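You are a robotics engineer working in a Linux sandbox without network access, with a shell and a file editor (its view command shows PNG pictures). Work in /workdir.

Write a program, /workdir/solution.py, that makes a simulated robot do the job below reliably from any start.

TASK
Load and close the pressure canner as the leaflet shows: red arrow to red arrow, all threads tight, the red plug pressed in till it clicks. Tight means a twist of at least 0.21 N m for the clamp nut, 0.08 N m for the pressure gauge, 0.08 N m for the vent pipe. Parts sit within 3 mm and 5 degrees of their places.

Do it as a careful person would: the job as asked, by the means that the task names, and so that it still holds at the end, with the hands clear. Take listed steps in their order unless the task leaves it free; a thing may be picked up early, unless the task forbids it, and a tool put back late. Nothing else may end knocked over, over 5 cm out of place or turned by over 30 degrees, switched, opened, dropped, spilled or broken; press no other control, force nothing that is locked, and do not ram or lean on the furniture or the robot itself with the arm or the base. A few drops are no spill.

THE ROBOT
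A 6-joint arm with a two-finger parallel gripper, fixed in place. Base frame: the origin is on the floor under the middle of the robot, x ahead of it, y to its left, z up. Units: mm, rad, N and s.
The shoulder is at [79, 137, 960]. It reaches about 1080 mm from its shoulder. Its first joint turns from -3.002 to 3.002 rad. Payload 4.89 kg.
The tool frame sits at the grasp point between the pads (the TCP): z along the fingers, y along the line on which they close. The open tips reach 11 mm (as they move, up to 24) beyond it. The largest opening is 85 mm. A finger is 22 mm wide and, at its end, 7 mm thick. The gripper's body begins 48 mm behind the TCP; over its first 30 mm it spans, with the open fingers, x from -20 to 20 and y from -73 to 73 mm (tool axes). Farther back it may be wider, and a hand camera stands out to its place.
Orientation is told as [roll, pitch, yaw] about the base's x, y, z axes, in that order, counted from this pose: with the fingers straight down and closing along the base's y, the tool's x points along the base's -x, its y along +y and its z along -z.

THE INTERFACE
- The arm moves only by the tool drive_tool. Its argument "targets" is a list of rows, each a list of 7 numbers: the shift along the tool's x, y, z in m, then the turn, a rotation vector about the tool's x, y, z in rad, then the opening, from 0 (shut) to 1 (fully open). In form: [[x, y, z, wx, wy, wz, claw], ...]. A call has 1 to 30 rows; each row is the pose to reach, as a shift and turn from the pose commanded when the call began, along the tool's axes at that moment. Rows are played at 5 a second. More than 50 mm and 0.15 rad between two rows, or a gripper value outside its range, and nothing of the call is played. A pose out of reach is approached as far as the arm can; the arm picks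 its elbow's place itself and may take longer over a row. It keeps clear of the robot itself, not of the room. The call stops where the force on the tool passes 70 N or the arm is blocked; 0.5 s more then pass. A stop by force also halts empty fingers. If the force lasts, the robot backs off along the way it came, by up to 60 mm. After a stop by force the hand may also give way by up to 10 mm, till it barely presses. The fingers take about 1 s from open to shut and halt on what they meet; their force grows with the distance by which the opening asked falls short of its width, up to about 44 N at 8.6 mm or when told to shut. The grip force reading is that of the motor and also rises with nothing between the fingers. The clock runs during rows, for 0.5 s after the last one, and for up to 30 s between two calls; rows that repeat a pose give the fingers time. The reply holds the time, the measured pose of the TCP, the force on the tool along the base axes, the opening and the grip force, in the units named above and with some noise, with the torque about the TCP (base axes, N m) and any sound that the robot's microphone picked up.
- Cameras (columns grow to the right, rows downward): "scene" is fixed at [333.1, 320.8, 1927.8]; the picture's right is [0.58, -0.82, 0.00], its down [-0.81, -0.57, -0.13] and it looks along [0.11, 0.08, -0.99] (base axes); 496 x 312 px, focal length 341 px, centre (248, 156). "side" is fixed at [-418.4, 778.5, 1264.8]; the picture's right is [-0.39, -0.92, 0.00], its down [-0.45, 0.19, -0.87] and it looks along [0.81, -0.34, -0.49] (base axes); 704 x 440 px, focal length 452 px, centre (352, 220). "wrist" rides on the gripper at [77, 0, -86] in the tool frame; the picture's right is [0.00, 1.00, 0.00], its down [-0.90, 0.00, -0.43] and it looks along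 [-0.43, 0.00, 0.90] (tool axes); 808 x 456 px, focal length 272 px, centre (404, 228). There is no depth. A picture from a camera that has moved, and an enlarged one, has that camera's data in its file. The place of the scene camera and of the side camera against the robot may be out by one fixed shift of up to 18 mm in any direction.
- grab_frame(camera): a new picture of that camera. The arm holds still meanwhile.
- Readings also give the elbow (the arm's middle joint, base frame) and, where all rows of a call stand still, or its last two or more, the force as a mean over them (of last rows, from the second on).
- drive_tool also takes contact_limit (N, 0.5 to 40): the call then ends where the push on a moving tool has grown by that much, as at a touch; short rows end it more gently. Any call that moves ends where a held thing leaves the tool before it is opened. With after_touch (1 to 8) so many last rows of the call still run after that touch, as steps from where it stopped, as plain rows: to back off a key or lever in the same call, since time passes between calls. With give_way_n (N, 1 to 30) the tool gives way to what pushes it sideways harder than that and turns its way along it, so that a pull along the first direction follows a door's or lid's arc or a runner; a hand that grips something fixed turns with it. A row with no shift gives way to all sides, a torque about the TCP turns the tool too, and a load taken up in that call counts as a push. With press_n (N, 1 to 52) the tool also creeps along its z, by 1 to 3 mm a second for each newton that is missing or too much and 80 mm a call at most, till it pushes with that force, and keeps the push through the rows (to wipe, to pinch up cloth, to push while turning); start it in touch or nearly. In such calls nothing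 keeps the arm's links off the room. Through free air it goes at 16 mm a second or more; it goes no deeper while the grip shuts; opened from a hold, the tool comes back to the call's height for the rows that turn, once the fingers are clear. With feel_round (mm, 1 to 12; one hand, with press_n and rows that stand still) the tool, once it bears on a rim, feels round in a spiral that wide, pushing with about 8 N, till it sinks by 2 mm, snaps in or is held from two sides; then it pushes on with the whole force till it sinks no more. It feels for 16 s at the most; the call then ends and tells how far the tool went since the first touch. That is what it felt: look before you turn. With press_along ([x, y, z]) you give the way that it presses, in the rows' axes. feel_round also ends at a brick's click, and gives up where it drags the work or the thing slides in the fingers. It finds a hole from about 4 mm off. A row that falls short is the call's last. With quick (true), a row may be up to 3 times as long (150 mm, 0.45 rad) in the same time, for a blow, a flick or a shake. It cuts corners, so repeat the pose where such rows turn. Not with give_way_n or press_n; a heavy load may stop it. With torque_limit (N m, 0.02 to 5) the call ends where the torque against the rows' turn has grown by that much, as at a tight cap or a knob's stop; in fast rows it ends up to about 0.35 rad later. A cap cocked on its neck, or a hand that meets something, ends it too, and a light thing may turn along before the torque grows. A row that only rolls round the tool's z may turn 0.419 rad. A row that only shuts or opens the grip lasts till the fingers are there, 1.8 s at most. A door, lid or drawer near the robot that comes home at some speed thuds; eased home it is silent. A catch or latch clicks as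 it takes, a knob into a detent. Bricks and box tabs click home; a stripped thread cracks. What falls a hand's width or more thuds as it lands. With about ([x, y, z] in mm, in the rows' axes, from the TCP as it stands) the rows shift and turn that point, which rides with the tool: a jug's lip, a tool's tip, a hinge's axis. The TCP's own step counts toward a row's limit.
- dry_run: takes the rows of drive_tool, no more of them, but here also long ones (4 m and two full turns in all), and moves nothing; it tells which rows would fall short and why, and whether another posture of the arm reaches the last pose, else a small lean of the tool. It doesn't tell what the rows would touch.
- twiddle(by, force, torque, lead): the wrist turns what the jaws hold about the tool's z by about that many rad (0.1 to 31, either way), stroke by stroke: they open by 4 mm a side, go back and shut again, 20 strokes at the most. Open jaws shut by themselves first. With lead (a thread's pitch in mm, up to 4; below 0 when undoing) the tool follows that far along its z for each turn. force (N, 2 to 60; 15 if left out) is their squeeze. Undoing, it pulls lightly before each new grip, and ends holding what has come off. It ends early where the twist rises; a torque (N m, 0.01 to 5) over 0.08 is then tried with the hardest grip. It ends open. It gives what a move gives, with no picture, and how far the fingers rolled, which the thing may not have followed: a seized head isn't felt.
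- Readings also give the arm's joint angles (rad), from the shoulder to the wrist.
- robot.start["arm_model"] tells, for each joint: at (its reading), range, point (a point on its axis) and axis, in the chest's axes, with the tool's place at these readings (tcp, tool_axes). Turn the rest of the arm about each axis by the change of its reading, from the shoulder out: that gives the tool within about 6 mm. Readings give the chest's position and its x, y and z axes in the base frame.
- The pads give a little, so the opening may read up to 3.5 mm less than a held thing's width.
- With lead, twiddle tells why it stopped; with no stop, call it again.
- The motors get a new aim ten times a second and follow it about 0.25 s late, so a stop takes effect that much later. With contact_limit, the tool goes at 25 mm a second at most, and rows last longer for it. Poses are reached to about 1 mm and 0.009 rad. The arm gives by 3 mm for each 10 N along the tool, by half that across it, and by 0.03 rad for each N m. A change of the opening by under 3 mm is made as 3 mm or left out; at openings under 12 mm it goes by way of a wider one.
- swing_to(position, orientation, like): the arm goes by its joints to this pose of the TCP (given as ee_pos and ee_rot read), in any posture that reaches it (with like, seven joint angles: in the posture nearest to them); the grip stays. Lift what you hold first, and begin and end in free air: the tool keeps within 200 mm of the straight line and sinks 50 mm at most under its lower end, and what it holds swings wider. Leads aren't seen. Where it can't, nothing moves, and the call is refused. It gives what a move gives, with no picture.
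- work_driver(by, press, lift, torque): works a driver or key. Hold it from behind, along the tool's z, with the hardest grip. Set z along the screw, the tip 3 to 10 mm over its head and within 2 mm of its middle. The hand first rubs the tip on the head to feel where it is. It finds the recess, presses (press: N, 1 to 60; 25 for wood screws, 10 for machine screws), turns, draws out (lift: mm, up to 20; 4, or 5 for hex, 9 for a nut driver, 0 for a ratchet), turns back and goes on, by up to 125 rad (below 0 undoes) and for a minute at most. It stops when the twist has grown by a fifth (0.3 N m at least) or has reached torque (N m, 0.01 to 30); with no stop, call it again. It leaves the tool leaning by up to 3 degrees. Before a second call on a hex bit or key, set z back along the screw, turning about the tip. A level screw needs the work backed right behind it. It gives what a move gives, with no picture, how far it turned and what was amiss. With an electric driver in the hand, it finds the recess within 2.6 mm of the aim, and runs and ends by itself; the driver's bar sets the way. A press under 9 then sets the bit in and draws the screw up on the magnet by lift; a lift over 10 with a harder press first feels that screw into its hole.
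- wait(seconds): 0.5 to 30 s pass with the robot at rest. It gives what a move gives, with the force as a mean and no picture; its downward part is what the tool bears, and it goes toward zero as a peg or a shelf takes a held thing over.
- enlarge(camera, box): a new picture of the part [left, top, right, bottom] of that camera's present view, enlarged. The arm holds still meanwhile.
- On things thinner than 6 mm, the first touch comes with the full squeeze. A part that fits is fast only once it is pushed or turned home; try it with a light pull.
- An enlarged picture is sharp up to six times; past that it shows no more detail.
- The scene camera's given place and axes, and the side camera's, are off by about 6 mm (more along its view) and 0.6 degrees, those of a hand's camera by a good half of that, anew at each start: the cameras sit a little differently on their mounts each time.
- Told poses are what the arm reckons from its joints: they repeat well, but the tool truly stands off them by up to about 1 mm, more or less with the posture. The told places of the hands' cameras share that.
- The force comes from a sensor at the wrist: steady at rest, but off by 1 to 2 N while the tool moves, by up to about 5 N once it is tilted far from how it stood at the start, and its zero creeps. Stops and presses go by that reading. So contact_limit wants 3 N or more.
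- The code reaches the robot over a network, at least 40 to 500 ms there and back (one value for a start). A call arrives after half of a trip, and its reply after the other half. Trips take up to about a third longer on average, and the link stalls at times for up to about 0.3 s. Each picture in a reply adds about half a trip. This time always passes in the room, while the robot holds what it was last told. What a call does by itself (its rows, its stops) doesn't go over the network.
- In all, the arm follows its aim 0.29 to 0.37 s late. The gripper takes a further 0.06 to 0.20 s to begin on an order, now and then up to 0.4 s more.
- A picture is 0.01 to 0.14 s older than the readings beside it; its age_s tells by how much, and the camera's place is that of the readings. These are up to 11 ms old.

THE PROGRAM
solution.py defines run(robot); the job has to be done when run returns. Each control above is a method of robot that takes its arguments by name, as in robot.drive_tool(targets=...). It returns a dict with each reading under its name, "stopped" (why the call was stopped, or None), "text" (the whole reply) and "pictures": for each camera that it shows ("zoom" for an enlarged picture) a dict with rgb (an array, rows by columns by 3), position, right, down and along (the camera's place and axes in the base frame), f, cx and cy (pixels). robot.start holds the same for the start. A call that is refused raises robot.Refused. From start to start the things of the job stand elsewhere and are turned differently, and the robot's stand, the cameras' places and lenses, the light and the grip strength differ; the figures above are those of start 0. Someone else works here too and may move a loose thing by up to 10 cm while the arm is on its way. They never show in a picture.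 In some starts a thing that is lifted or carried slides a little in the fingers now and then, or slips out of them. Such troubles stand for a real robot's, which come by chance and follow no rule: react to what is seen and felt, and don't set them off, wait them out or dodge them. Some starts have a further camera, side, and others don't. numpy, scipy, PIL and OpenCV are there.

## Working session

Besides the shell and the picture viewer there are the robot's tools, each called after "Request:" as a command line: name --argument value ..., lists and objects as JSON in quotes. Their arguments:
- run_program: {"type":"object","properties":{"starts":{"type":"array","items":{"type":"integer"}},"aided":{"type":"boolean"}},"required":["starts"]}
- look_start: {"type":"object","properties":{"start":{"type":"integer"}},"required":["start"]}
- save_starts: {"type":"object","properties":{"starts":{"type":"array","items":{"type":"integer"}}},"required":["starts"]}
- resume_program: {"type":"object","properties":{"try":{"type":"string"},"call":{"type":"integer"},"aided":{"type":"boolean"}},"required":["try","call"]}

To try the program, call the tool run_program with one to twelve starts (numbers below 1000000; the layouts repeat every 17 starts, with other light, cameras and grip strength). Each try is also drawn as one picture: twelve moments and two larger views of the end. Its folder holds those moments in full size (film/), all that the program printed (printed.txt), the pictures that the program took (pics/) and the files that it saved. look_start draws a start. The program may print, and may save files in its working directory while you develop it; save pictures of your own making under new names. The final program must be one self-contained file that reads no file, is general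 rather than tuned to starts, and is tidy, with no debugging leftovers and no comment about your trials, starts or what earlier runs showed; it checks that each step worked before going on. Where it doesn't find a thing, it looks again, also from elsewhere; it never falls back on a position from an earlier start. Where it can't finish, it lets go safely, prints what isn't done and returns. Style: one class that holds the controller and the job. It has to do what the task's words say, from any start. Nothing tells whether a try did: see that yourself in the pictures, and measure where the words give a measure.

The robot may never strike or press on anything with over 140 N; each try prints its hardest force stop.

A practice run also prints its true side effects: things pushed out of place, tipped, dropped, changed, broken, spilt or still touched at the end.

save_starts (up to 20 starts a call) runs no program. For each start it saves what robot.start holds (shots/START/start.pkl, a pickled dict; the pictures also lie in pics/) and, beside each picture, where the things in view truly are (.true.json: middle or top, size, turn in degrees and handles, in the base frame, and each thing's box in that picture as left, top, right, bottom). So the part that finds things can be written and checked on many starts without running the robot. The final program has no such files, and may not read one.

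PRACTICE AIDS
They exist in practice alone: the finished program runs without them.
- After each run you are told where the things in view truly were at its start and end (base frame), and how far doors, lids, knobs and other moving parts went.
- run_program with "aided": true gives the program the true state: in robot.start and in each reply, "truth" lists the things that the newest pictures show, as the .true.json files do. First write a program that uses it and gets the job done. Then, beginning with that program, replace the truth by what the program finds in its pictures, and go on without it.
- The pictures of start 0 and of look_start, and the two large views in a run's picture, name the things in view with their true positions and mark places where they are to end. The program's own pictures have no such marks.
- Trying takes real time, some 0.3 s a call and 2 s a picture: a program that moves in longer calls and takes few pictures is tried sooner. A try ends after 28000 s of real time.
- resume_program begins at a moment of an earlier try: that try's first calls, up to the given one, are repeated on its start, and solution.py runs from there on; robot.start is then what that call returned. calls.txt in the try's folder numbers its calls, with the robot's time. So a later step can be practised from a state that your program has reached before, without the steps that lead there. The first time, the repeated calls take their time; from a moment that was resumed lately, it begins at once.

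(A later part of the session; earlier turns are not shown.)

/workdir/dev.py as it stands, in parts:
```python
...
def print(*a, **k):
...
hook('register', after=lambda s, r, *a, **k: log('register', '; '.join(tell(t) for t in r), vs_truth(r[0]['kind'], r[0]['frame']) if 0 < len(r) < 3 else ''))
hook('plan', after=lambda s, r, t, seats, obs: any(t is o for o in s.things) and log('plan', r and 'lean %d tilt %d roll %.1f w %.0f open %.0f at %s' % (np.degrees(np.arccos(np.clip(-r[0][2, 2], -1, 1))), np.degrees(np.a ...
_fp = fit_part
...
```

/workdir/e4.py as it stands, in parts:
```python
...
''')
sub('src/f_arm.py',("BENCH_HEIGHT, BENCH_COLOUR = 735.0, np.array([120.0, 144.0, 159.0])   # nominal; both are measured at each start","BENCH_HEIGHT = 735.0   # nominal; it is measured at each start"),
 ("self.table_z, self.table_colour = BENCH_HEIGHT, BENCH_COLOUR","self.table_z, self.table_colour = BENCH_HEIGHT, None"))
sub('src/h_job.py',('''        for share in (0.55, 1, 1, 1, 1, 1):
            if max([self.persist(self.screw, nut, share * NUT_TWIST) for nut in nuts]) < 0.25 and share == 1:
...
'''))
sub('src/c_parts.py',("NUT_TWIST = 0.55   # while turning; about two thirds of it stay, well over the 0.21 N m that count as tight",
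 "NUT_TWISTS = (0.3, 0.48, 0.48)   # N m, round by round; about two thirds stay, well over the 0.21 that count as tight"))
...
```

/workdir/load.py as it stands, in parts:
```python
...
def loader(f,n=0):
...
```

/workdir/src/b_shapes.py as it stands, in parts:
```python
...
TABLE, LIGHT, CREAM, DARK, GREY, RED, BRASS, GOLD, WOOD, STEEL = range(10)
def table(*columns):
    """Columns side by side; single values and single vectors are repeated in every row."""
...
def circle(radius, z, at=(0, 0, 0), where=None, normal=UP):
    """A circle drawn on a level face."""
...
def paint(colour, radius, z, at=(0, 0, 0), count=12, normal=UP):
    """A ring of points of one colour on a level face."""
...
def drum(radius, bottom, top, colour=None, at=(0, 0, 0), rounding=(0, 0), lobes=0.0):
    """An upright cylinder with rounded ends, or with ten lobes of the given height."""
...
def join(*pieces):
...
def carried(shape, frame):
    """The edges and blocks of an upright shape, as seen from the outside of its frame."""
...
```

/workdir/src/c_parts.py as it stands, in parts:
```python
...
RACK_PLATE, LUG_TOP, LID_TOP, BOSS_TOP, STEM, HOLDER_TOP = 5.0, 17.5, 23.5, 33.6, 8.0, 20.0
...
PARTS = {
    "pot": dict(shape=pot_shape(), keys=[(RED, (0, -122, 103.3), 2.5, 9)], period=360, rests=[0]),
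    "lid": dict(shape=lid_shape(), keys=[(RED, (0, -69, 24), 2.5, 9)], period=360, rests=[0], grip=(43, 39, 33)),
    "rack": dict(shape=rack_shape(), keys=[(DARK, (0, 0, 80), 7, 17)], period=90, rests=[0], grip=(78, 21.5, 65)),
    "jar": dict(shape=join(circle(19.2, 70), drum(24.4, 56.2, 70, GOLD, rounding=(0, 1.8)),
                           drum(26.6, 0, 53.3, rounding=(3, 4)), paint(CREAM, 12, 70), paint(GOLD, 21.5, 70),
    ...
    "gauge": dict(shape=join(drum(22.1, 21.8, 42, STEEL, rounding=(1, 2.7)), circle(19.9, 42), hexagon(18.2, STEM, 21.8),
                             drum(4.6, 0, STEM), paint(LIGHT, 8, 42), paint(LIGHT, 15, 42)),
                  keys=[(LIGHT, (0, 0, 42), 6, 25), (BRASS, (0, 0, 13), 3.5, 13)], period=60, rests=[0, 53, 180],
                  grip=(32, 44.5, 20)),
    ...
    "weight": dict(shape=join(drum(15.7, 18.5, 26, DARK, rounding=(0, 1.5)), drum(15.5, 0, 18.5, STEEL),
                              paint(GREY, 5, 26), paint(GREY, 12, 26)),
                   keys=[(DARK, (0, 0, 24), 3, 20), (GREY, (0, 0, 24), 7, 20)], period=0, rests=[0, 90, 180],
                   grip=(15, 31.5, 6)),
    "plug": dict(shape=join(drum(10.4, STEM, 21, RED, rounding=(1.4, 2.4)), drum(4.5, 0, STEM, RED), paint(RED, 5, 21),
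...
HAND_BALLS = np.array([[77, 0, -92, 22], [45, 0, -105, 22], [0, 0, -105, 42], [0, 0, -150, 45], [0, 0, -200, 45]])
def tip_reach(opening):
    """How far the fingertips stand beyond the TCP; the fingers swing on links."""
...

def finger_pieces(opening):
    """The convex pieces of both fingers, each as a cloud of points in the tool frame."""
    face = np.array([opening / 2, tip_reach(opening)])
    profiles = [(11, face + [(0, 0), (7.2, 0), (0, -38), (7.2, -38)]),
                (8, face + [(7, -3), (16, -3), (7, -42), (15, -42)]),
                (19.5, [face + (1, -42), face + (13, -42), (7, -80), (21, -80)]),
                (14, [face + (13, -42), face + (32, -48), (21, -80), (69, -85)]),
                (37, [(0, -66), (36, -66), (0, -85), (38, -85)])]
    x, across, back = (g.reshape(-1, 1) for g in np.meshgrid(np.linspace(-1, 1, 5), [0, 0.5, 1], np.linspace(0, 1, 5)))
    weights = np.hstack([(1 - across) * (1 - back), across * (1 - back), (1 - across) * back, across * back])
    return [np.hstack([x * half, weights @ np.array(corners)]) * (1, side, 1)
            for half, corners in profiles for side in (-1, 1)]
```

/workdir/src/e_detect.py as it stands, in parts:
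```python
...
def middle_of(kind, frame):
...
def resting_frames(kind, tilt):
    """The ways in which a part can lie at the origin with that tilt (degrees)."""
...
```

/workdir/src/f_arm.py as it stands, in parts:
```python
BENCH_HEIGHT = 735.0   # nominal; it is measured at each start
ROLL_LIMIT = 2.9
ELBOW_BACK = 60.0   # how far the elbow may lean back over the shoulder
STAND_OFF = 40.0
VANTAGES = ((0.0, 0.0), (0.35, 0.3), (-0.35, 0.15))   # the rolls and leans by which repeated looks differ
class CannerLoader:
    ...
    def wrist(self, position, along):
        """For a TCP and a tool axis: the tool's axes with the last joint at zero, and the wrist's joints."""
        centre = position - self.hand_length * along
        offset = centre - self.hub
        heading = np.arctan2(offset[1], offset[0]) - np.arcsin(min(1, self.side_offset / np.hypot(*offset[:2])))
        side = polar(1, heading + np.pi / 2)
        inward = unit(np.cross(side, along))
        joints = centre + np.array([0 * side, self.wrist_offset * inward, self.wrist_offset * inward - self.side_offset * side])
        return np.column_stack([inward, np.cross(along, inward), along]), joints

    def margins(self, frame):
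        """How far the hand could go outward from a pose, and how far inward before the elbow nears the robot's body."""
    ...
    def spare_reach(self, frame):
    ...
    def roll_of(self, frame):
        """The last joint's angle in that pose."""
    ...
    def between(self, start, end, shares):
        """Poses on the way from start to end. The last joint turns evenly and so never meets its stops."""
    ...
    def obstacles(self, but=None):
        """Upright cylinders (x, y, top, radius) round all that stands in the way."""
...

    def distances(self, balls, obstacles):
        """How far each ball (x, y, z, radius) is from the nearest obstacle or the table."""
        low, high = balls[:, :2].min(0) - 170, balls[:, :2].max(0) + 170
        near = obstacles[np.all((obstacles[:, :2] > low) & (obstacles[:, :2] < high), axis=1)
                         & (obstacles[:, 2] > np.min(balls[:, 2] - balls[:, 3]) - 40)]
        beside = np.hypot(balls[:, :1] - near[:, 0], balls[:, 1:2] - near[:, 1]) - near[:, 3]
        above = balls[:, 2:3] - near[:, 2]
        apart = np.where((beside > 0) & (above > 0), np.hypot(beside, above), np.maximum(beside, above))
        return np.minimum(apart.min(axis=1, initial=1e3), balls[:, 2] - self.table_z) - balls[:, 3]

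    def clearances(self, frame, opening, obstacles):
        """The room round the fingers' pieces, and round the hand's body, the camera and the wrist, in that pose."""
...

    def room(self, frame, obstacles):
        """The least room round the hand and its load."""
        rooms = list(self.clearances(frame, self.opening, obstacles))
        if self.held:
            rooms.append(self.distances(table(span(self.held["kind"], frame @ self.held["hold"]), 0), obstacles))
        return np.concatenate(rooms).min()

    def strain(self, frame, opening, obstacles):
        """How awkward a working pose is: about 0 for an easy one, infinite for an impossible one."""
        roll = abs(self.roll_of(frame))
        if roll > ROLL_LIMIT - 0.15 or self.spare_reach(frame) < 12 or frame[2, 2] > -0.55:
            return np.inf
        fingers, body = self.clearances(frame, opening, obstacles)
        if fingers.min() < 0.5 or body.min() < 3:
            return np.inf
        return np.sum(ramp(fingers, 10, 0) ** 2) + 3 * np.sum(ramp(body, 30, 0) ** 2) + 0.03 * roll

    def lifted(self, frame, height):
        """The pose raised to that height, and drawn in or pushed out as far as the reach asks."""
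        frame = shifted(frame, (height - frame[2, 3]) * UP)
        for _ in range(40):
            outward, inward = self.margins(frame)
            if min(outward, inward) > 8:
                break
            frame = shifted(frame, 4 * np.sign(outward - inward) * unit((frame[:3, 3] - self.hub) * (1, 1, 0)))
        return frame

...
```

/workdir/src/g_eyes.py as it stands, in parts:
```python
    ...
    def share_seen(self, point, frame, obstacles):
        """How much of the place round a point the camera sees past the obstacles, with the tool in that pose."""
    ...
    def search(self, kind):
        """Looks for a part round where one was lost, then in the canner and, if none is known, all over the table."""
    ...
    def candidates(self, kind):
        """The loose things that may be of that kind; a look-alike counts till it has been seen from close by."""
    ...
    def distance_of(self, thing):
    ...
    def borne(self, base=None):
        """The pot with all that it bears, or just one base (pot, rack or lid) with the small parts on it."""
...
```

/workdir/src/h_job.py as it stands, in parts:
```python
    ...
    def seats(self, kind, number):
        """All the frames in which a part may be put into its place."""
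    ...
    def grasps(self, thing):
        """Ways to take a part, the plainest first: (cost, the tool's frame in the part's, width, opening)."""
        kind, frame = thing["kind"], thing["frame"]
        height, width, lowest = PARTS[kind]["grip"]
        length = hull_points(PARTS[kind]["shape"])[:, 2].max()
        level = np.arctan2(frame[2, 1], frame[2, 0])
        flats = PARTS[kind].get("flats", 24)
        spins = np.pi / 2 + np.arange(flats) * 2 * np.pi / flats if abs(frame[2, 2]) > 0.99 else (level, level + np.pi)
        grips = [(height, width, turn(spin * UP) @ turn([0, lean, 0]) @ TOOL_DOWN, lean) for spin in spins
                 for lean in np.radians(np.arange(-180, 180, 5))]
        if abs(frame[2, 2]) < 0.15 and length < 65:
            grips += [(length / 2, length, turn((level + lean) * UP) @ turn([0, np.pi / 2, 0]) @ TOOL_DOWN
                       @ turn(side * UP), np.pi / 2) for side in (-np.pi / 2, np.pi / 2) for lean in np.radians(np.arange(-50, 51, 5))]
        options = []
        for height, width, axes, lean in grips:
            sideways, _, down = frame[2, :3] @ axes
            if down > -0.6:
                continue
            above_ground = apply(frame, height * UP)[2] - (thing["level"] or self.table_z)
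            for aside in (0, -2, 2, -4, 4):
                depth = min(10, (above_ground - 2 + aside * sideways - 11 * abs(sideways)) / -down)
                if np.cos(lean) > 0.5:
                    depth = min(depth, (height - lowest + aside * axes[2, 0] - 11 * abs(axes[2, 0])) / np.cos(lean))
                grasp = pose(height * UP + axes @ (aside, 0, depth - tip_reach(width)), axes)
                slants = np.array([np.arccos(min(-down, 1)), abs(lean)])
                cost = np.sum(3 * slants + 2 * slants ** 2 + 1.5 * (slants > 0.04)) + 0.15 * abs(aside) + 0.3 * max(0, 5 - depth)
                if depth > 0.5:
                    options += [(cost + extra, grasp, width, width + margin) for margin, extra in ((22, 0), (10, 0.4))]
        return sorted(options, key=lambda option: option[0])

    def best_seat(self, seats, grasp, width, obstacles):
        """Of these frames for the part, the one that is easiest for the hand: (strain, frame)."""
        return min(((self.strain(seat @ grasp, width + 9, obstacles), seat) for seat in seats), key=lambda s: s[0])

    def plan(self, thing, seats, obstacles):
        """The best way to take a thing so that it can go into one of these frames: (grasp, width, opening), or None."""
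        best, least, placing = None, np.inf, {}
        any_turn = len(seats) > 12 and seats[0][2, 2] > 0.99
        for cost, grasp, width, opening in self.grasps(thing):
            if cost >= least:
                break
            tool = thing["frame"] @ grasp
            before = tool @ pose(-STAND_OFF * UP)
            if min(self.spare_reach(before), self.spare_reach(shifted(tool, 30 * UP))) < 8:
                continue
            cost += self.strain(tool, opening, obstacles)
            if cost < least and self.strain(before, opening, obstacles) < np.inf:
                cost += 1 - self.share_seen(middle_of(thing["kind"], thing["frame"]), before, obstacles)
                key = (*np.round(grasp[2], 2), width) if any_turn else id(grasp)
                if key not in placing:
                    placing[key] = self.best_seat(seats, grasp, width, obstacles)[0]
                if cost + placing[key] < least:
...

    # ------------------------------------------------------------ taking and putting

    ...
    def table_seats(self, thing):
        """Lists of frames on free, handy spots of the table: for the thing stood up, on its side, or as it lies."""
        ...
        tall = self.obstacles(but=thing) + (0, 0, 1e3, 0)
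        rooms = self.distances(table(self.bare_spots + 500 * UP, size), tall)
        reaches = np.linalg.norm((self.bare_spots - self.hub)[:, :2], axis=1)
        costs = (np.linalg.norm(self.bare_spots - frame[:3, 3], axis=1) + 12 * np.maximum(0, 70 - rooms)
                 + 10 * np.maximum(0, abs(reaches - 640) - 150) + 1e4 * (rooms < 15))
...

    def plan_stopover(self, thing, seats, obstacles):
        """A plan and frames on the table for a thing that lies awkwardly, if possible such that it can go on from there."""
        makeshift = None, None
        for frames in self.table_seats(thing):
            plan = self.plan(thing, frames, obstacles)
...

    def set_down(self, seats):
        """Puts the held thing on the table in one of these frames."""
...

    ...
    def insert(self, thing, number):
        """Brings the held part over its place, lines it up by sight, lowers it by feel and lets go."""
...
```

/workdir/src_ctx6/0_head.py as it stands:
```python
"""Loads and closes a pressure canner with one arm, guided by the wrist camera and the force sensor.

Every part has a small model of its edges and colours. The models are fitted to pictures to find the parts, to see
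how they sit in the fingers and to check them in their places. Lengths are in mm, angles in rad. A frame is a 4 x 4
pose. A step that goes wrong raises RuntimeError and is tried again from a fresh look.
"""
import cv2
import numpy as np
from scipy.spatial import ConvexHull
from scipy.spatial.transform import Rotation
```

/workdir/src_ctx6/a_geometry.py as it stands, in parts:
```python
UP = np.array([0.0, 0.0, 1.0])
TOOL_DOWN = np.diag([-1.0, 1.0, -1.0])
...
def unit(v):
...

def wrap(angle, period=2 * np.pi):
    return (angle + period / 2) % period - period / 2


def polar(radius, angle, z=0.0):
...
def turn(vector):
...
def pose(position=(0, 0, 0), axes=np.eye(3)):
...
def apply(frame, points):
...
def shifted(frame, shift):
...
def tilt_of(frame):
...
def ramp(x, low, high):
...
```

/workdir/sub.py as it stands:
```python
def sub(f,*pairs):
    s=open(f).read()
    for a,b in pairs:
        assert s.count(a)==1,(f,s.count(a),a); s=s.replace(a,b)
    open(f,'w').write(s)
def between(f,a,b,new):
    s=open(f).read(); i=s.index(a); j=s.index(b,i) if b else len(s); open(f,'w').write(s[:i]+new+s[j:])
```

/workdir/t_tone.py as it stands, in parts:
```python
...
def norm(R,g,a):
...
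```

```bash
cd /workdir && export OMP_NUM_THREADS=1 OPENBLAS_NUM_THREADS=1; python - <<'E'
from sub import *
sub('src/0_head.py',('import cv2\n','from functools import lru_cache\n\nimport cv2\n'))
sub('src/c_parts.py',('def finger_pieces(opening):','@lru_cache(maxsize=64)\ndef finger_pieces(opening):'),
('''    return [np.hstack([x * half, weights @ np.array(corners)]) * (1, side, 1)
            for half, corners in profiles for side in (-1, 1)]
''','''    return np.array([np.hstack([x * half, weights @ np.array(corners)]) * (1, side, 1)
                     for half, corners in profiles for side in (-1, 1)])

'''),('rests=[0, 53, 180]','rests=[0, 53, 92, 180]'))
sub('src/a_geometry.py',('def wrap(','''def cross(a, b):
    return np.array([a[1] * b[2] - a[2] * b[1], a[2] * b[0] - a[0] * b[2], a[0] * b[1] - a[1] * b[0]])


def wrap('''))
between('src/f_arm.py','    def distances(','    def room(','''    def distances(self, balls, obstacles, horizon=30):
        """How far each ball (x, y, z, radius) is from the table or the nearest obstacle within the horizon."""
        low, high = np.min(balls[:, :3] - balls[:, 3:], axis=0) - horizon, np.max(balls[:, :3] + balls[:, 3:], axis=0) + horizon
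        near = obstacles[obstacles[:, 2] > low[2]]
        near = near[np.all((near[:, :2] + near[:, 3:] > low[:2]) & (near[:, :2] - near[:, 3:] < high[:2]), axis=1)]
        beside = np.sqrt((balls[:, :1] - near[:, 0]) ** 2 + (balls[:, 1:2] - near[:, 1]) ** 2) - near[:, 3]
        above = balls[:, 2:3] - near[:, 2]
        apart = np.where((beside > 0) & (above > 0), np.sqrt(beside ** 2 + above ** 2), np.maximum(beside, above))
        return np.minimum(apart.min(axis=1, initial=1e3), balls[:, 2] - self.table_z) - balls[:, 3]

    def finger_room(self, frame, opening, obstacles, horizon=30):
        """The room round each of the fingers' pieces in that pose."""
        points = apply(frame, finger_pieces(opening))
        balls = np.insert(points.reshape(-1, 3), 3, 0, axis=1)
        return self.distances(balls, obstacles, horizon).reshape(len(points), -1).min(1)

    def body_room(self, frame, obstacles):
        """The room round the hand's body, the camera and the wrist in that pose."""
        centres = np.vstack([apply(frame, HAND_BALLS[:, :3]), self.wrist(frame[:3, 3], frame[:3, 2])[1]])
        return self.distances(np.column_stack([centres, [*HAND_BALLS[:, 3], 58, 58, 58]]), obstacles)

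''')
between('src/f_arm.py','        roll = abs(self.roll_of(frame))','    def lifted(','''        if frame[2, 2] > -0.55:
            return np.inf
        roll = abs(self.roll_of(frame))
        if roll > ROLL_LIMIT - 0.15 or self.spare_reach(frame) < 12:
            return np.inf
        body = self.body_room(frame, obstacles)
        if body.min() < 3:
            return np.inf
        fingers = self.finger_room(frame, opening, obstacles, horizon=10)
        if fingers.min() < 0.5:
            return np.inf
        return np.sum(ramp(fingers, 10, 0) ** 2) + 3 * np.sum(ramp(body, 30, 0) ** 2) + 0.03 * roll

''')
sub('src/f_arm.py',('rooms = list(self.clearances(frame, self.opening, obstacles))','rooms = [self.finger_room(frame, self.opening, obstacles), self.body_room(frame, obstacles)]'),
('''        side = polar(1, heading + np.pi / 2)
        inward = unit(np.cross(side, along))
''','''        side = np.array([-np.sin(heading), np.cos(heading), 0])
        inward = unit(cross(side, along))
'''),('np.column_stack([inward, np.cross(along, inward), along])','np.column_stack([inward, cross(along, inward), along])'))
sub('src/h_job.py',('table(self.bare_spots + 500 * UP, size), tall)','table(self.bare_spots + 500 * UP, size), tall, horizon=70)'))
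E
ls runs/015_start118/s*.pkl; cat > t_x.py <<'E'
from load import *
import collections,sys
L=loader(glob.glob('runs/015_start118/s*_pipe0.pkl')[0],118)
def why(frame,opening,obs):
    if frame[2,2]>-0.55: return 'tilt'
    if abs(L.roll_of(frame))>ROLL_LIMIT-.15: return 'roll'
    o,i=L.margins(frame)
    if o<12: return 'far'
    if i<12: return 'near'
    b=L.body_room(frame,obs)
    if b.min()<3: return 'body%d'%b.argmin()
    f=L.finger_room(frame,opening,obs)
    if f.min()<.5: return 'fing%d'%(f.argmin()//2)
    return 'ok'
for kind,tilt in (('pipe',90),('plug',90),('nut',90)):
    t=dict(kind=kind,state='loose',level=None,frame=None); obs=L.obstacles()
    if kind=='nut': L.things=[x for x in L.things if x['kind']!='nut']; obs=L.obstacles()
    obs=np.vstack([carried(PARTS[x['kind']]['shape'],x['frame'])['blocks'][:,[0,1,3,4]] for x in L.borne()])
    t['frame']=shifted(resting_frames(kind,tilt)[0],(600,150,L.table_z)); seats=L.seats(kind,0)
    G=[g for g in L.grasps(t) if g[3]-g[2]>20]; print(kind,len(G))
    rows=collections.defaultdict(collections.Counter); t0=time.time()
    for c,g,w,o in G:
        lean=round(np.degrees(np.arccos(np.clip(-g[2,2],-1,1))))
        if lean>60: continue
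        r=collections.Counter(why(s@g,w+9,obs) for s in seats)
        p=collections.Counter(why(shifted(f,(600,150,L.table_z))@g,o,obs) for f in resting_frames(kind,tilt))
        if r['ok'] or c==min(x[0] for x in G if abs(x[1][2,2]-g[2,2])<1e-6): print('  lean',lean,'cam','up' if g[2,0]>0 else 'dn','c%.1f'%c,g[:3,3].round(1),'seat',dict(r),'pick',dict(p))
    print(time.time()-t0)
E
timeout 200 python t_x.py | cut -c1-190 | awk 'NR<70'
```

```text
runs/015_start118/s035_rack0.pkl
runs/015_start118/s058_jar0.pkl
runs/015_start118/s082_jar1.pkl
runs/015_start118/s107_jar2.pkl
runs/015_start118/s130_jar3.pkl
runs/015_start118/s179_lid0.pkl
runs/015_start118/s202_nut0.pkl
runs/015_start118/s268_nut1.pkl
runs/015_start118/s332_nut2.pkl
runs/015_start118/s396_nut3.pkl
runs/015_start118/s615_pipe0.pkl
runs/015_start118/s667_gauge0.pkl
runs/015_start118/s724_plug0.pkl
runs/015_start118/s757_weight0.pkl
pipe 344
  lean 55 cam up c11.1 [-17.8   0.   27.5] seat {'ok': 20, 'roll': 3, 'near': 1} pick {'roll': 4, 'ok': 20}
  lean 55 cam dn c11.1 [-17.8   0.   27.5] seat {'body0': 6, 'ok': 10, 'near': 2, 'roll': 6} pick {'ok': 22, 'roll': 2}
  lean 50 cam up c11.2 [-17.3   0.   29.5] seat {'ok': 21, 'roll': 2, 'near': 1} pick {'roll': 5, 'ok': 19}
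  lean 50 cam dn c11.2 [-17.3   0.   29.5] seat {'ok': 16, 'body0': 1, 'near': 1, 'roll': 6} pick {'ok': 22, 'roll': 2}
  lean 40 cam up c11.4 [-15.7   0.   30.6] seat {'ok': 22, 'roll': 2} pick {'roll': 6, 'ok': 15, 'body6': 2, 'body5': 1}
  lean 40 cam dn c11.4 [-15.7   0.   30.6] seat {'ok': 19, 'roll': 5} pick {'ok': 19, 'body6': 2, 'body5': 1, 'roll': 2}
  lean 60 cam up c11.4 [-19.3   0.   26.1] seat {'tilt': 24} pick {'roll': 4, 'ok': 20}
  lean 60 cam dn c11.4 [-19.3   0.   26.1] seat {'tilt': 24} pick {'ok': 22, 'roll': 2}
  lean 45 cam up c11.4 [-17.2   0.   29.4] seat {'ok': 22, 'roll': 2} pick {'roll': 6, 'ok': 17, 'body6': 1}
  lean 45 cam dn c11.4 [-17.2   0.   29.4] seat {'ok': 18, 'roll': 6} pick {'ok': 21, 'body6': 1, 'roll': 2}
  lean 45 cam up c11.5 [-16.6   0.   31.6] seat {'ok': 22, 'roll': 2} pick {'roll': 6, 'ok': 17, 'body6': 1}
  lean 45 cam dn c11.5 [-16.6   0.   31.6] seat {'ok': 18, 'roll': 6} pick {'ok': 21, 'body6': 1, 'roll': 2}
  lean 50 cam up c11.8 [-19.2   0.   28.5] seat {'ok': 21, 'roll': 2, 'near': 1} pick {'roll': 5, 'ok': 19}
  lean 50 cam dn c11.8 [-19.2   0.   28.5] seat {'ok': 16, 'body0': 1, 'near': 1, 'roll': 6} pick {'ok': 22, 'roll': 2}
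  lean 55 cam up c11.8 [-17.8   0.   29.9] seat {'ok': 20, 'roll': 3, 'near': 1} pick {'roll': 4, 'ok': 20}
  lean 55 cam dn c11.8 [-17.8   0.   29.9] seat {'body0': 4, 'ok': 12, 'near': 2, 'roll': 6} pick {'ok': 22, 'roll': 2}
  lean 40 cam up c12.0 [-17.9   0.   30.1] seat {'ok': 22, 'roll': 2} pick {'roll': 6, 'ok': 15, 'body6': 2, 'body5': 1}
  lean 40 cam dn c12.0 [-17.9   0.   30.1] seat {'ok': 19, 'roll': 5} pick {'ok': 19, 'body6': 2, 'body5': 1, 'roll': 2}
0.7516863346099854
plug 322
0.0034515857696533203
nut 388
  lean 50 cam up c11.3 [-13.    0.   27.1] seat {'ok': 21, 'roll': 3} pick {'roll': 5, 'ok': 19}
  lean 50 cam dn c11.3 [-13.    0.   27.1] seat {'ok': 14, 'body0': 4, 'roll': 6} pick {'ok': 22, 'roll': 2}
  lean 40 cam up c11.3 [-12.2   0.   28.7] seat {'ok': 22, 'roll': 2} pick {'roll': 6, 'ok': 15, 'body6': 2, 'body5': 1}
  lean 40 cam dn c11.3 [-12.2   0.   28.7] seat {'ok': 18, 'body0': 2, 'roll': 4} pick {'ok': 19, 'body6': 2, 'body5': 1, 'roll': 2}
  lean 45 cam up c11.4 [-11.7   0.   28.4] seat {'ok': 21, 'roll': 3} pick {'roll': 6, 'ok': 18}
  lean 45 cam dn c11.4 [-11.7   0.   28.4] seat {'ok': 17, 'body0': 2, 'roll': 5} pick {'ok': 22, 'roll': 2}
  lean 55 cam up c11.5 [-14.6   0.   26.1] seat {'ok': 20, 'roll': 4} pick {'roll': 4, 'ok': 20}
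  lean 55 cam dn c11.5 [-14.6   0.   26.1] seat {'body0': 8, 'ok': 10, 'roll': 6} pick {'ok': 22, 'roll': 2}
  lean 45 cam up c11.5 [-14.2   0.   28. ] seat {'ok': 21, 'roll': 3} pick {'roll': 6, 'ok': 18}
  lean 45 cam dn c11.5 [-14.2   0.   28. ] seat {'ok': 17, 'body0': 2, 'roll': 5} pick {'ok': 22, 'roll': 2}
  lean 40 cam up c11.5 [-14.9   0.   28.7] seat {'ok': 22, 'roll': 2} pick {'roll': 6, 'ok': 15, 'body6': 2, 'body5': 1}
  lean 40 cam dn c11.5 [-14.9   0.   28.7] seat {'ok': 18, 'body0': 2, 'roll': 4} pick {'ok': 19, 'body6': 2, 'body5': 1, 'roll': 2}
  lean 60 cam up c11.7 [-16.    0.   24.9] seat {'tilt': 24} pick {'roll': 4, 'ok': 20}
  lean 60 cam dn c11.7 [-16.    0.   24.9] seat {'tilt': 24} pick {'ok': 22, 'roll': 2}
  lean 40 cam up c11.7 [-10.8   0.   30.1] seat {'ok': 22, 'roll': 2} pick {'roll': 6, 'ok': 15, 'body6': 2, 'body5': 1}
  lean 40 cam dn c11.7 [-10.8   0.   30.1] seat {'ok': 20, 'roll': 4} pick {'ok': 19, 'body6': 2, 'body5': 1, 'roll': 2}
  lean 50 cam up c11.7 [-16.1   0.   27.1] seat {'ok': 21, 'roll': 3} pick {'roll': 5, 'ok': 19}
  lean 50 cam dn c11.7 [-16.1   0.   27.1] seat {'ok': 14, 'body0': 4, 'roll': 6} pick {'ok': 22, 'roll': 2}
0.5219871997833252
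```

```bash
cd /workdir && awk '$2=="#1102"||$2=="#1127"||$2=="#1147"||$2=="#1111"||$2=="#1136"' runs/019_start118/log.txt | cut -c1-150 | uniq -c | head -30; grep -E "register" runs/019_start118/log.txt | awk '{n=substr($2,2)+0} n>517 && n<1100' | grep -o "gauge 0.[0-9]* \[[^]]*\] t[0-9]*" | tail -12 | tr '\n' ';'; grep -m1 register runs/019_start118/log.txt | cut -c1-700
```

```text
      1 3131.4 #1102 register pipe 0.93 [706 -22 743] t90 ERR [-0.5  0.1 -2.4] tilt 90/90 yaw -6/-132
      1 3131.4 #1102 plan lean 50 tilt 40 roll 1.8 w 23 open 45 at [-19.2   0.1  28.5]
      1 3154.0 #1111 hold sup 0.89 d [ 0.2 -0.2 -0.2] tilt 1.2 dyaw -46.6 moved [ 0.2 -0.2 -0.2] ERR [-0.5 -0.7 -2.9] tilt 89/90 yaw -75/-146
      1 3154.0 #1111 TAKEN pipe ERR [-0.5 -0.7 -2.9] tilt 89/90 yaw -75/-146 misses 0
      1 3196.7 #1127 register pipe 0.84 [777 -73 744] t89 ERR [-0.1  0.2 -1.2] tilt 89/90 yaw 56/-23
      1 3196.7 #1127 plan None
      3 3196.7 #1127 plan lean 105 tilt 15 roll 0.1 w 23 open 45 at [-17.5   0.1   6.2]
      1 3196.7 #1127 plan None
      1 3269.4 #1147 register pipe 0.93 [771 -56 743] t89 ERR [-0.1  0.5 -1.7] tilt 89/90 yaw 71/-16
      1 3269.4 #1147 plan None
      1 3269.4 #1147 plan lean 100 tilt 10 roll 0.0 w 23 open 45 at [-17.4   0.1   7.9]
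      1 3269.4 #1147 plan None
      2 3269.4 #1147 plan lean 100 tilt 10 roll 0.0 w 23 open 45 at [-17.4   0.1   9.9]
gauge 0.20 [708 201 745] t0;gauge 0.46 [663  20 738] t54;gauge 0.21 [307 337 739] t58;gauge 0.38 [548 226 734] t46;gauge 0.36 [603 -21 737] t52;gauge 0.39 [777 -23 737] t54;gauge 0.31 [894 148 736] t52;gauge 0.22 [606  17 738] t55;gauge 0.22 [897 142 740] t61;gauge 0.24 [894 147 737] t52;gauge 0.44 [803 -14 735] t46;gauge 0.30 [896 152 736] t50;  74.7 #35 register plug 0.94 [466 106 733] t0; nut 0.82 [376 633 733] t0; rack 0.79 [672 301 733] t0; weight 0.79 [439 164 733] t0; nut 0.75 [105 582 733] t0; gauge 0.71 [809 138 733] t0; nut 0.71 [191 489 733] t0; nut 0.71 [ 11 612 733] t0; lid 0.65 [221 764 732] t0; jar 0.61 [609  46 732] t0; jar 0.58 [789  37 733] t0; jar 0.53 [563 170 733] t0; holder 0.48 [742 162 733] t0; pipe 0.39 [707 -23 743] t89; gauge 0.22 [306 299 745] t0 
```

```bash
cd /workdir && export OMP_NUM_THREADS=1; grep -A8 "LAID weight 180" runs/019_start8/log.txt | cut -c1-150; ls runs/019_start8/w09*.pkl runs/019_start8/w10*.pkl runs/019_start3/w19*.pkl runs/019_start3/w20*.pkl | tr '\n' ' '
```

```text
 270.0 #92 LAID weight 180 ERR [-0.4 -0.9  1.3] tilt 179/180 yaw -112/14
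 279.2 #97 register weight 0.41 [305 470 760] t179 ERR [-0.4 -0.1 -0.6] tilt 179/180 yaw -179/14
 290.3 #103 register  
 301.0 #109 register nut 0.23 [974  96 735] t0; weight 0.22 [899 135 733] t0 ERR [ 600.1 -263.5    0.1] tilt 0/0 yaw -2/-151
 327.5 #115 register  
 337.9 #120 register  
 371.7 #130 register  
 382.7 #136 register  
 412.9 #148 register nut 0.92 [375 360 733] t0 ERR [ 0.7  0.2 -1.1] tilt 0/0 yaw 11/-151
runs/019_start3/w195.pkl runs/019_start3/w199.pkl runs/019_start3/w202.pkl runs/019_start3/w205.pkl runs/019_start3/w208.pkl runs/019_start8/w092.pkl runs/019_start8/w095.pkl runs/019_start8/w097.pkl runs/019_start8/w100.pkl runs/019_start8/w103.pkl runs/019_start8/w106.pkl runs/019_start8/w109.pkl 
```

```bash
cd /workdir && export OMP_NUM_THREADS=1; timeout 200 python t_one.py 019_start8:weight:95,97 019_start8:weight:100,103 019_start3:gauge:199,202 | cut -c1-300
```

```text
019_start8:weight:95,97 [('weight', 0.41, array([305., 470., 747.]), 180)] [([305.0, 470.0, 748.0], 180)]
019_start8:weight:100,103 [] [([305.0, 470.0, 748.0], 180)]
019_start3:gauge:199,202 [('gauge', 0.76, array([707., 452., 757.]), 93)] [([708.0, 453.0, 758.0], 93)]
```

View /workdir/v/m.png

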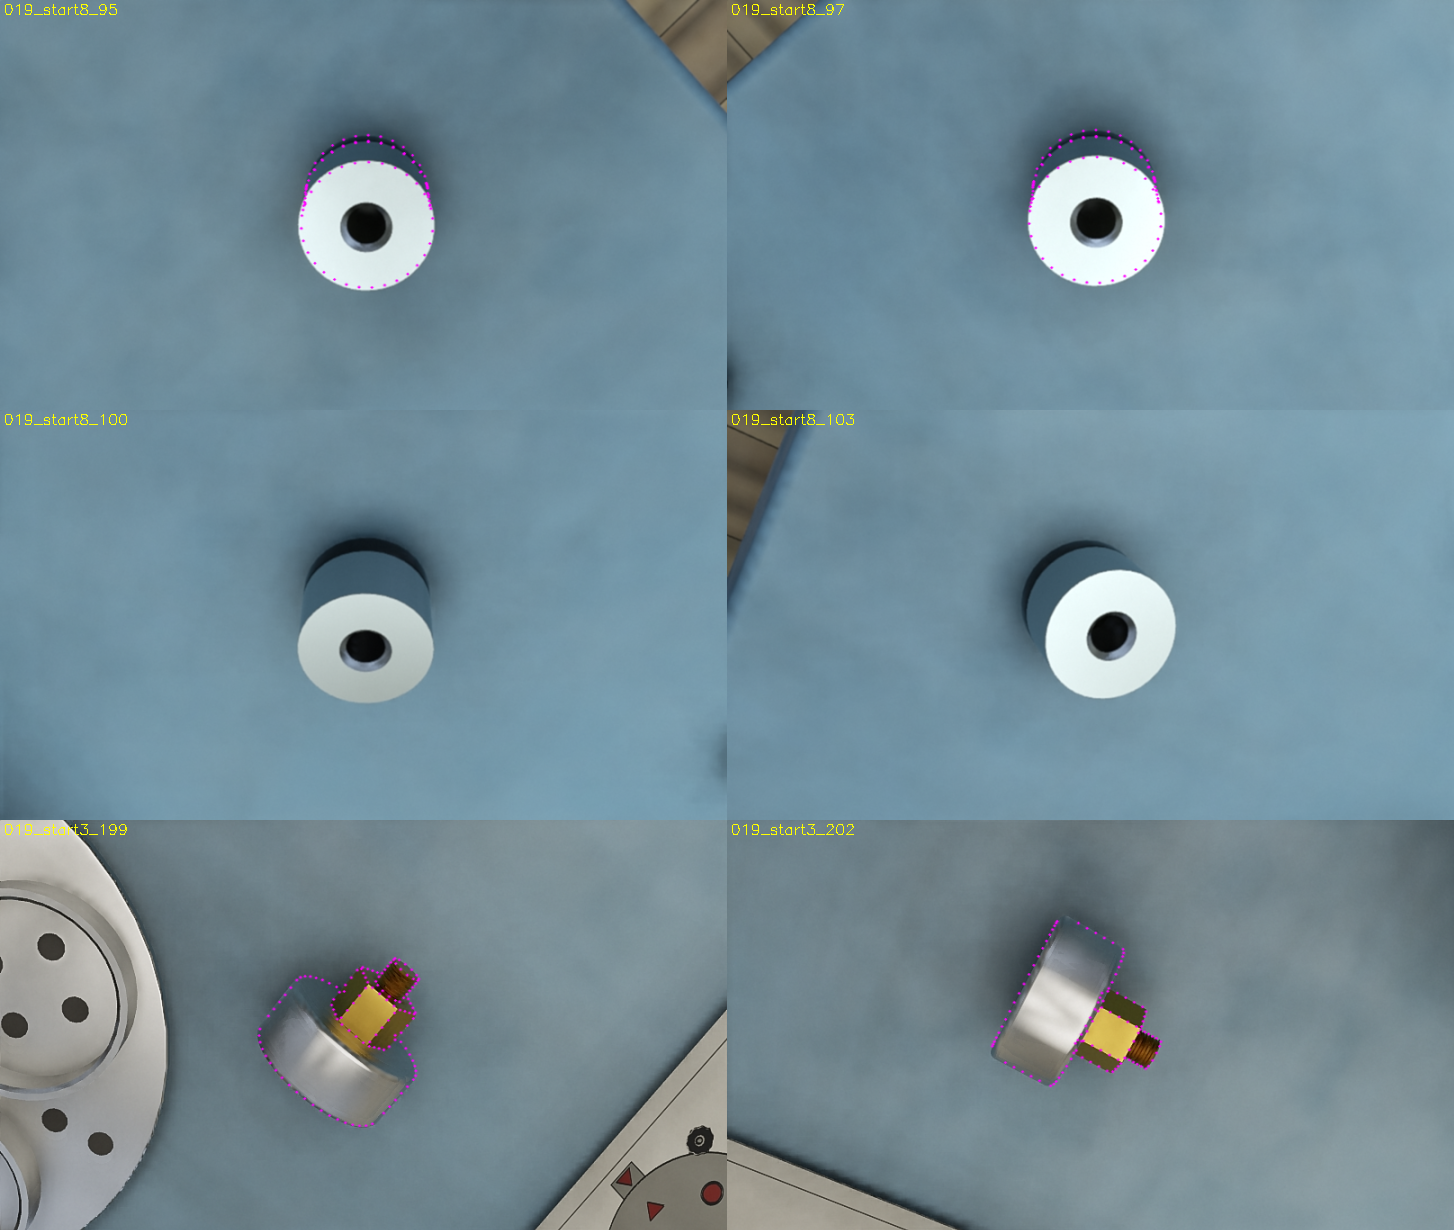

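```bash
cd /workdir && export OMP_NUM_THREADS=1 OPENBLAS_NUM_THREADS=1; python - <<'E'
from sub import *
sub('src/c_parts.py',
('''paint(GREY, 5, 26), paint(GREY, 12, 26)),
                   keys=[(DARK, (0, 0, 24), 3, 20), (GREY, (0, 0, 24), 7, 20)], period=0, rests=[0, 90, 180],
                   grip=(15, 31.5, 6)),''','''paint(GREY, 5, 26), paint(GREY, 12, 26), circle(5.9, 0, normal=-UP),
                              paint(LIGHT, 11, 0, normal=-UP), paint(DARK, 2, 0, count=6, normal=-UP)),
                   keys=[(DARK, (0, 0, 24), 3, 20), (GREY, (0, 0, 24), 7, 20), (LIGHT, (0, 0, 0), 10, 17)],
                   period=0, rests=[0, 90, 180], grip=(15, 31.5, 6)),'''),
('''drum(4.6, 0, STEM), paint(LIGHT, 8, 42), paint(LIGHT, 15, 42)),''','''drum(4.6, 0, STEM), paint(LIGHT, 8, 42), paint(LIGHT, 15, 42),
                             paint(BRASS, 7, STEM, count=6, normal=-UP), paint(STEEL, 16, 21.8, normal=-UP)),'''))
between('src/h_job.py','            for aside in (0, -2, 2, -4, 4):','        return sorted(options, key=lambda option: option[0])\n\n    def best_seat','''            slants = np.array([np.arccos(min(-down, 1)), abs(lean)])
            plain = np.sum(3 * slants + 2 * slants ** 2 + 1.5 * (slants > 0.04))
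            for aside, dip in [(0, 0), (-2, 0), (2, 0), (-4, 0), (4, 0)] + [(0, 4), (-1, 4)] * int(0.5 < np.cos(lean) < 0.85):
                depth = min(10, (above_ground - 2 + aside * sideways - 11 * abs(sideways)) / -down)
                if np.cos(lean) > 0.5:
                    depth = min(depth, (height - lowest + dip + aside * axes[2, 0] - 11 * abs(axes[2, 0])) / np.cos(lean))
                if depth > 0.5:
                    grasp = pose(height * UP + axes @ (aside, 0, depth - tip_reach(width)), axes)
                    options.append((plain + 0.15 * abs(aside) + 0.5 * dip + 0.3 * max(0, 5 - depth), grasp, width))
''')
sub('src/h_job.py',("(cost, the tool's frame in the part's, width, opening).","(cost, the tool's frame in the part's, width)."),
('''        grips = [(height, width, turn(spin * UP) @ turn([0, lean, 0]) @ TOOL_DOWN, lean) for spin in spins
                 for lean in np.radians(np.arange(-180, 180, 5))]
''','''        leans = np.radians(np.arange(-180, 180, 5))
        leaning = turn(np.outer(leans, (0, 1, 0))) @ TOOL_DOWN
        grips = [(height, width, axes, lean) for spin in spins for lean, axes in zip(leans, turn(spin * UP) @ leaning)]
'''))
between('src/h_job.py','    def plan(self','    # ------------------------------------------------------------ taking and putting','''    def plan(self, thing, seats, obstacles, placing=None, enough=0.0):
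        """The best way to take a thing so that it can go into one of these frames: (grasp, width, opening), or None.

        placing keeps what is known of the strain at these seats. A way that costs less than enough ends the search."""
        best, least, placing = None, np.inf, {} if placing is None else placing
        any_turn = len(seats) > 12 and seats[0][2, 2] > 0.99
        for plain, grasp, width in self.grasps(thing):
            if plain >= least or least < enough:
                break
            key = (*np.round(grasp[2] if any_turn else grasp.ravel(), 2), width)
            if (seats[0] @ grasp)[2, 2] > STEEPEST or placing.get(key, 0) + plain >= least:
                continue
            tool = thing["frame"] @ grasp
            before = tool @ pose(-STAND_OFF * UP)
            if min(self.spare_reach(before), self.spare_reach(shifted(tool, 30 * UP))) < 8:
                continue
            for opening, extra in ((width + 22, 0), (width + 10, 0.4)):
                cost = plain + extra
                if cost < least:
                    cost += self.strain(tool, opening, obstacles)
                if cost < least and self.strain(before, opening, obstacles) < np.inf:
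                    if key not in placing:
                        placing[key] = self.best_seat(seats, grasp, width, obstacles)[0]
                    cost += placing[key] + 1 - self.share_seen(middle_of(thing["kind"], thing["frame"]), before, obstacles)
                    if cost < least:
                        best, least = (grasp, width, opening), cost
        return best

''')
between('src/h_job.py','        makeshift = None, None\n','    def set_down','''        makeshift, placing = (None, None), {}
        for frames in self.table_seats(thing):
            plan = self.plan(thing, frames, obstacles, enough=1e3)
            if plan:
                makeshift = makeshift if makeshift[0] else (plan, frames)
                handy = [bool(self.plan(dict(thing, frame=frame, level=None), seats, obstacles, placing, enough=1e3))
                         for frame in frames[::2]]
                frames = [frames[2 * k] for k in range(12) if handy[k - 1] and handy[k] and handy[(k + 1) % 12]]
                plan = frames and self.plan(thing, frames, obstacles)
                if plan:
                    return plan, frames
        return makeshift

''')
sub('src/h_job.py',('12 * np.maximum(0, 70 - rooms)','6 * np.maximum(0, 120 - rooms)'),('horizon=70','horizon=120'))
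sub('src/f_arm.py',('frame[2, 2] > -0.55','frame[2, 2] > STEEPEST'),('ROLL_LIMIT = 2.9\n','ROLL_LIMIT = 2.9\nSTEEPEST = -0.55   # the fingers point downward at least by this share of their length\n'))
sub('dev.py',("after=lambda s, r, t, seats, obs: any","after=lambda s, r, t, seats, obs, *a, **k: any"))
E
cat > t_plan2.py <<'E'
# random awkward poses: direct plan / stop-over / makeshift / none, with times
from load import *
import sys
rng=np.random.default_rng(int(sys.argv[1]))
runs=['016_start105','016_start116','016_start216','016_start8','015_start118','015_start213','015_start27','015_start24'][int(sys.argv[1])%2::2]
for run in runs:
  out=[]
  for kind,tilt in (('pipe',90),('plug',90),('plug',55),('plug',180),('nut',180),('nut',90),('weight',180),('weight',90),('gauge',92),('gauge',180),('jar',90)):
    L=loader(sorted(glob.glob(f'runs/{run}/s*_{kind}0.pkl'))[0],int(run.split('start')[1]))
    t=L.candidates(kind)[0] if L.candidates(kind) else None
    if t is None: continue
    obs=L.obstacles(but=t); ok=L.bare_spots[(np.linalg.norm(L.bare_spots-t['frame'][:3,3],axis=1)<160)]
    ok=ok[L.distances(table(ok+500*UP,0),obs+(0,0,1e3,0),60)>45]
    if not len(ok): continue
    fr=resting_frames(kind,tilt); t['frame']=shifted(fr[rng.integers(len(fr))],ok[rng.integers(len(ok))]); seats=L.seats(kind,0); t0=time.time(); way=''
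    for _ in range(4):
        if L.plan(t,seats,obs): way+='D'; break
        plan,frames=L.plan_stopover(t,seats,obs)
        if not plan: way+='X'; break
        way+='m' if len(frames)==24 else 's'; t['frame']=L.best_seat(frames,plan[0],plan[1],obs)[1]
    out.append('%s%d %s %.0fs'%(kind,tilt,way,time.time()-t0))
  print(run,'; '.join(out),flush=True)
E
timeout 100 python t_one.py 019_start8:weight:95,97 019_start8:weight:100,103 | cut -c1-200; (timeout 400 python t_plan2.py 0 > e0.txt 2>&1 & timeout 400 python t_plan2.py 1 > e1.txt 2>&1; wait); cat e0.txt e1.txt
```

```text
019_start8:weight:95,97 [('weight', 0.59, array([305., 470., 748.]), 180)] [([305.0, 470.0, 748.0], 180)]
019_start8:weight:100,103 [('weight', 0.68, array([305., 470., 748.]), 180)] [([305.0, 470.0, 748.0], 180)]
016_start105 pipe90 sD 1s; plug90 D 0s; plug55 D 0s; plug180 mmmm 11s; nut180 mmmm 3s; nut90 D 0s; weight180 msD 4s; weight90 sD 0s; gauge92 D 0s; gauge180 msD 3s; jar90 msD 2s
016_start216 pipe90 D 0s; plug90 D 0s; plug55 sD 1s; plug180 mmmm 8s; nut180 mmmm 3s; nut90 sD 1s; weight180 msD 4s; weight90 D 0s; gauge92 sD 1s; gauge180 msD 6s; jar90 sD 1s
015_start118 pipe90 sD 1s; plug90 sD 1s; plug55 D 0s; plug180 mmmm 7s; nut180 mmmm 5s; nut90 D 0s; weight180 sD 1s; weight90 sD 0s; gauge92 D 0s; gauge180 msD 4s; jar90 X 1s
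015_start27 plug90 sD 0s; plug55 D 0s; plug180 mmmm 7s; nut180 mmmm 3s; nut90 D 0s; weight180 msD 4s; weight90 sD 0s; gauge92 sD 0s; gauge180 msD 2s; jar90 D 0s
016_start116 pipe90 D 0s; plug90 D 0s; plug55 D 0s; plug180 mmmm 12s; nut180 mmmm 4s; nut90 D 0s; weight180 msD 6s; weight90 D 0s; gauge92 sD 2s; gauge180 msD 8s; jar90 sD 2s
016_start8 pipe90 D 0s; plug90 X 0s; plug55 X 0s; plug180 X 1s; nut180 mmmm 5s; nut90 D 0s; weight180 msD 4s; weight90 sD 1s; gauge92 sD 1s; gauge180 msD 5s; jar90 X 2s
Traceback (most recent call last):
  File "/workdir/t_plan2.py", line 13, in <module>
    ok=ok[L.distances(table(ok+500*UP,0),obs+(0,0,1e3,0),60)>45]
                      ~~~~~^^^^^^^^^^^^^
  File "all", line 107, in table
ValueError: operands could not be broadcast together with remapped shapes [original->remapped]: (0,3)  and requested shape (1,3)
```

```bash
cd /workdir && export OMP_NUM_THREADS=1 OPENBLAS_NUM_THREADS=1; python - <<'E'
from sub import *
sub('src/h_job.py',('''        level = np.arctan2(frame[2, 1], frame[2, 0])
''','''        height = min(height, length - 10.5) if frame[2, 2] < -0.99 else height
        level = np.arctan2(frame[2, 1], frame[2, 0])
'''))
sub('t_plan2.py',("    ok=ok[L.dist","    if not len(ok): continue\n    ok=ok[L.dist"),
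("if not plan: way+='X'; break","""if not plan:
            import collections
            way+='X%s r%d %s'%(t['frame'][:2,3].astype(int),L.distance_of(t),dict(collections.Counter(why(L,t['frame']@g,w+10,obs) for c,g,w in L.grasps(t)))); break"""),
("rng=np","""def why(L,frame,opening,obs):
    if abs(L.roll_of(frame))>ROLL_LIMIT-.15: return 'roll'
    o,i=L.margins(frame)
    if o<12: return 'far'
    if i<12: return 'near'
    b=L.body_room(frame,obs)
    if b.min()<3: return 'body'
    f=L.finger_room(frame,opening,obs)
    if f.min()<.5: return 'fing'
    return 'ok'
rng=np"""))
E
(timeout 400 python t_plan2.py 0 > e0.txt 2>&1 & timeout 400 python t_plan2.py 1 > e1.txt 2>&1; wait); cat e0.txt e1.txt | sed 's/ D 0s//g'
```

```text
016_start105 pipe90 sD 1s; plug90; plug55; plug180 mmsD 16s; nut180 mmmm 11s; nut90; weight180 msD 7s; weight90 sD 1s; gauge92; gauge180 msD 6s; jar90 msD 4s
016_start216 pipe90; plug90; plug55 sD 2s; plug180 msD 9s; nut180 mmmm 6s; nut90 sD 1s; weight180 msD 4s; weight90; gauge92 sD 0s; gauge180 msD 3s; jar90 sD 1s
015_start118 pipe90 sD 1s; plug90 sD 1s; plug55; plug180 sD 1s; nut180 mmmm 15s; nut90; weight180 sD 1s; weight90 sD 0s; gauge92; gauge180 msD 4s; jar90 X[530 260] r537 {'body': 82, 'fing': 84, 'roll': 42} 1s
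015_start27 plug90 sD 1s; plug55; plug180 msD 4s; nut180 mmmm 8s; nut90; weight180 msD 3s; weight90 sD 0s; gauge92 sD 0s; gauge180 msD 2s; jar90
016_start116 pipe90; plug90; plug55; plug180 sD 2s; nut180 mmmm 9s; nut90; weight180 msD 4s; weight90; gauge92 sD 2s; gauge180 msD 7s; jar90 sD 1s
016_start8 pipe90; plug90 X[1100  395] r1112 {'roll': 74, 'far': 253} 0s; plug55 X[1040  395] r1056 {'far': 131} 0s; plug180 X[1100  320] r1088 {'roll': 304, 'far': 1832} 1s; nut180 mmmm 10s; nut90; weight180 msD 3s; weight90 sD 1s; gauge92 sD 0s; gauge180 msD 2s; jar90 X[455 305] r499 {'roll': 34, 'body': 81, 'fing': 93} 1s
015_start213 plug90; plug55; plug180 mmms 12s; nut180 mmmm 12s; nut90; weight180 sD 1s; weight90; gauge92 X[995 545] r1082 {'roll': 118, 'far': 328} 0s; gauge180 X[1010  485] r1066 {'roll': 303, 'far': 1831, 'body': 2} 1s; jar90 sD 1s
015_start24 pipe90 X[1145  245] r1112 {'far': 271, 'roll': 89} 0s; plug90; plug55 sD 1s; plug180 sD 2s; nut180 mmmm 10s; nut90 sD 1s; weight180 sD 1s; weight90 sD 0s; gauge92 X[1115  245] r1082 {'far': 421, 'roll': 25} 1s; gauge180 mmsD 9s; jar90
```

```bash
cd /workdir && export OMP_NUM_THREADS=1 OPENBLAS_NUM_THREADS=1; cat > t_x.py <<'E'
exec(open('t_plan2.py').read().split('rng=np')[0])
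import collections
L=loader(sorted(glob.glob('runs/016_start116/s*_nut0.pkl'))[0],116); t=L.candidates('nut')[0]; obs=L.obstacles(but=t)
t['frame']=shifted(resting_frames('nut',180)[0],(*t['frame'][:2,3],L.table_z))
S=list(L.table_seats(t)); print([round(np.degrees(tilt_of(s[0]))) for s in S],S[1][0][:3,3])
G=[g for g in L.grasps(t) if (S[1][0]@g[1])[2,2]<STEEPEST]; print(len(L.grasps(t)),len(G))
for c,g,w in G[:12]: print('%.1f'%c,g[:3,3],g[:3,2],why(L,t['frame']@g,w+10,obs),dict(collections.Counter(why(L,s@g,w+9,obs) for s in S[1])))
E
python t_x.py
```

```text
[0, 90, 180, 0, 90, 180, 0, 90, 180] [170.   785.   748.44]
890 32
24.9 [-11.24   3.65  -8.64] [ 0.73 -0.24  0.64] roll {'body': 2, 'fing': 11, 'roll': 3, 'far': 8}
24.9 [-11.24  -3.65  -8.64] [0.73 0.24 0.64] body {'fing': 11, 'roll': 3, 'far': 8, 'body': 2}
24.9 [-11.24   3.65  -8.64] [ 0.73 -0.24  0.64] ok {'body': 2, 'fing': 13, 'roll': 4, 'far': 5}
24.9 [-11.24  -3.65  -8.64] [0.73 0.24 0.64] body {'fing': 14, 'far': 4, 'roll': 4, 'body': 2}
25.3 [-14.2    4.61  -8.64] [ 0.73 -0.24  0.64] roll {'body': 2, 'fing': 11, 'roll': 3, 'far': 8}
25.3 [-14.2   -4.61  -8.64] [0.73 0.24 0.64] body {'fing': 11, 'roll': 3, 'far': 8, 'body': 2}
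25.3 [-14.2    4.61  -8.64] [ 0.73 -0.24  0.64] ok {'body': 2, 'fing': 13, 'roll': 4, 'far': 5}
25.3 [-14.2   -4.61  -8.64] [0.73 0.24 0.64] body {'fing': 14, 'far': 4, 'roll': 4, 'body': 2}
25.4 [-9.85  3.2  -9.51] [ 0.67 -0.22  0.71] ok {'body': 4, 'fing': 8, 'roll': 3, 'far': 9}
25.4 [-9.85 -3.2  -9.51] [0.67 0.22 0.71] ok {'fing': 8, 'roll': 3, 'body': 5, 'far': 8}
25.4 [-9.85  3.2  -9.51] [ 0.67 -0.22  0.71] ok {'body': 6, 'fing': 8, 'roll': 5, 'far': 5}
25.4 [-9.85 -3.2  -9.51] [0.67 0.22 0.71] ok {'fing': 9, 'body': 7, 'far': 4, 'roll': 4}
```

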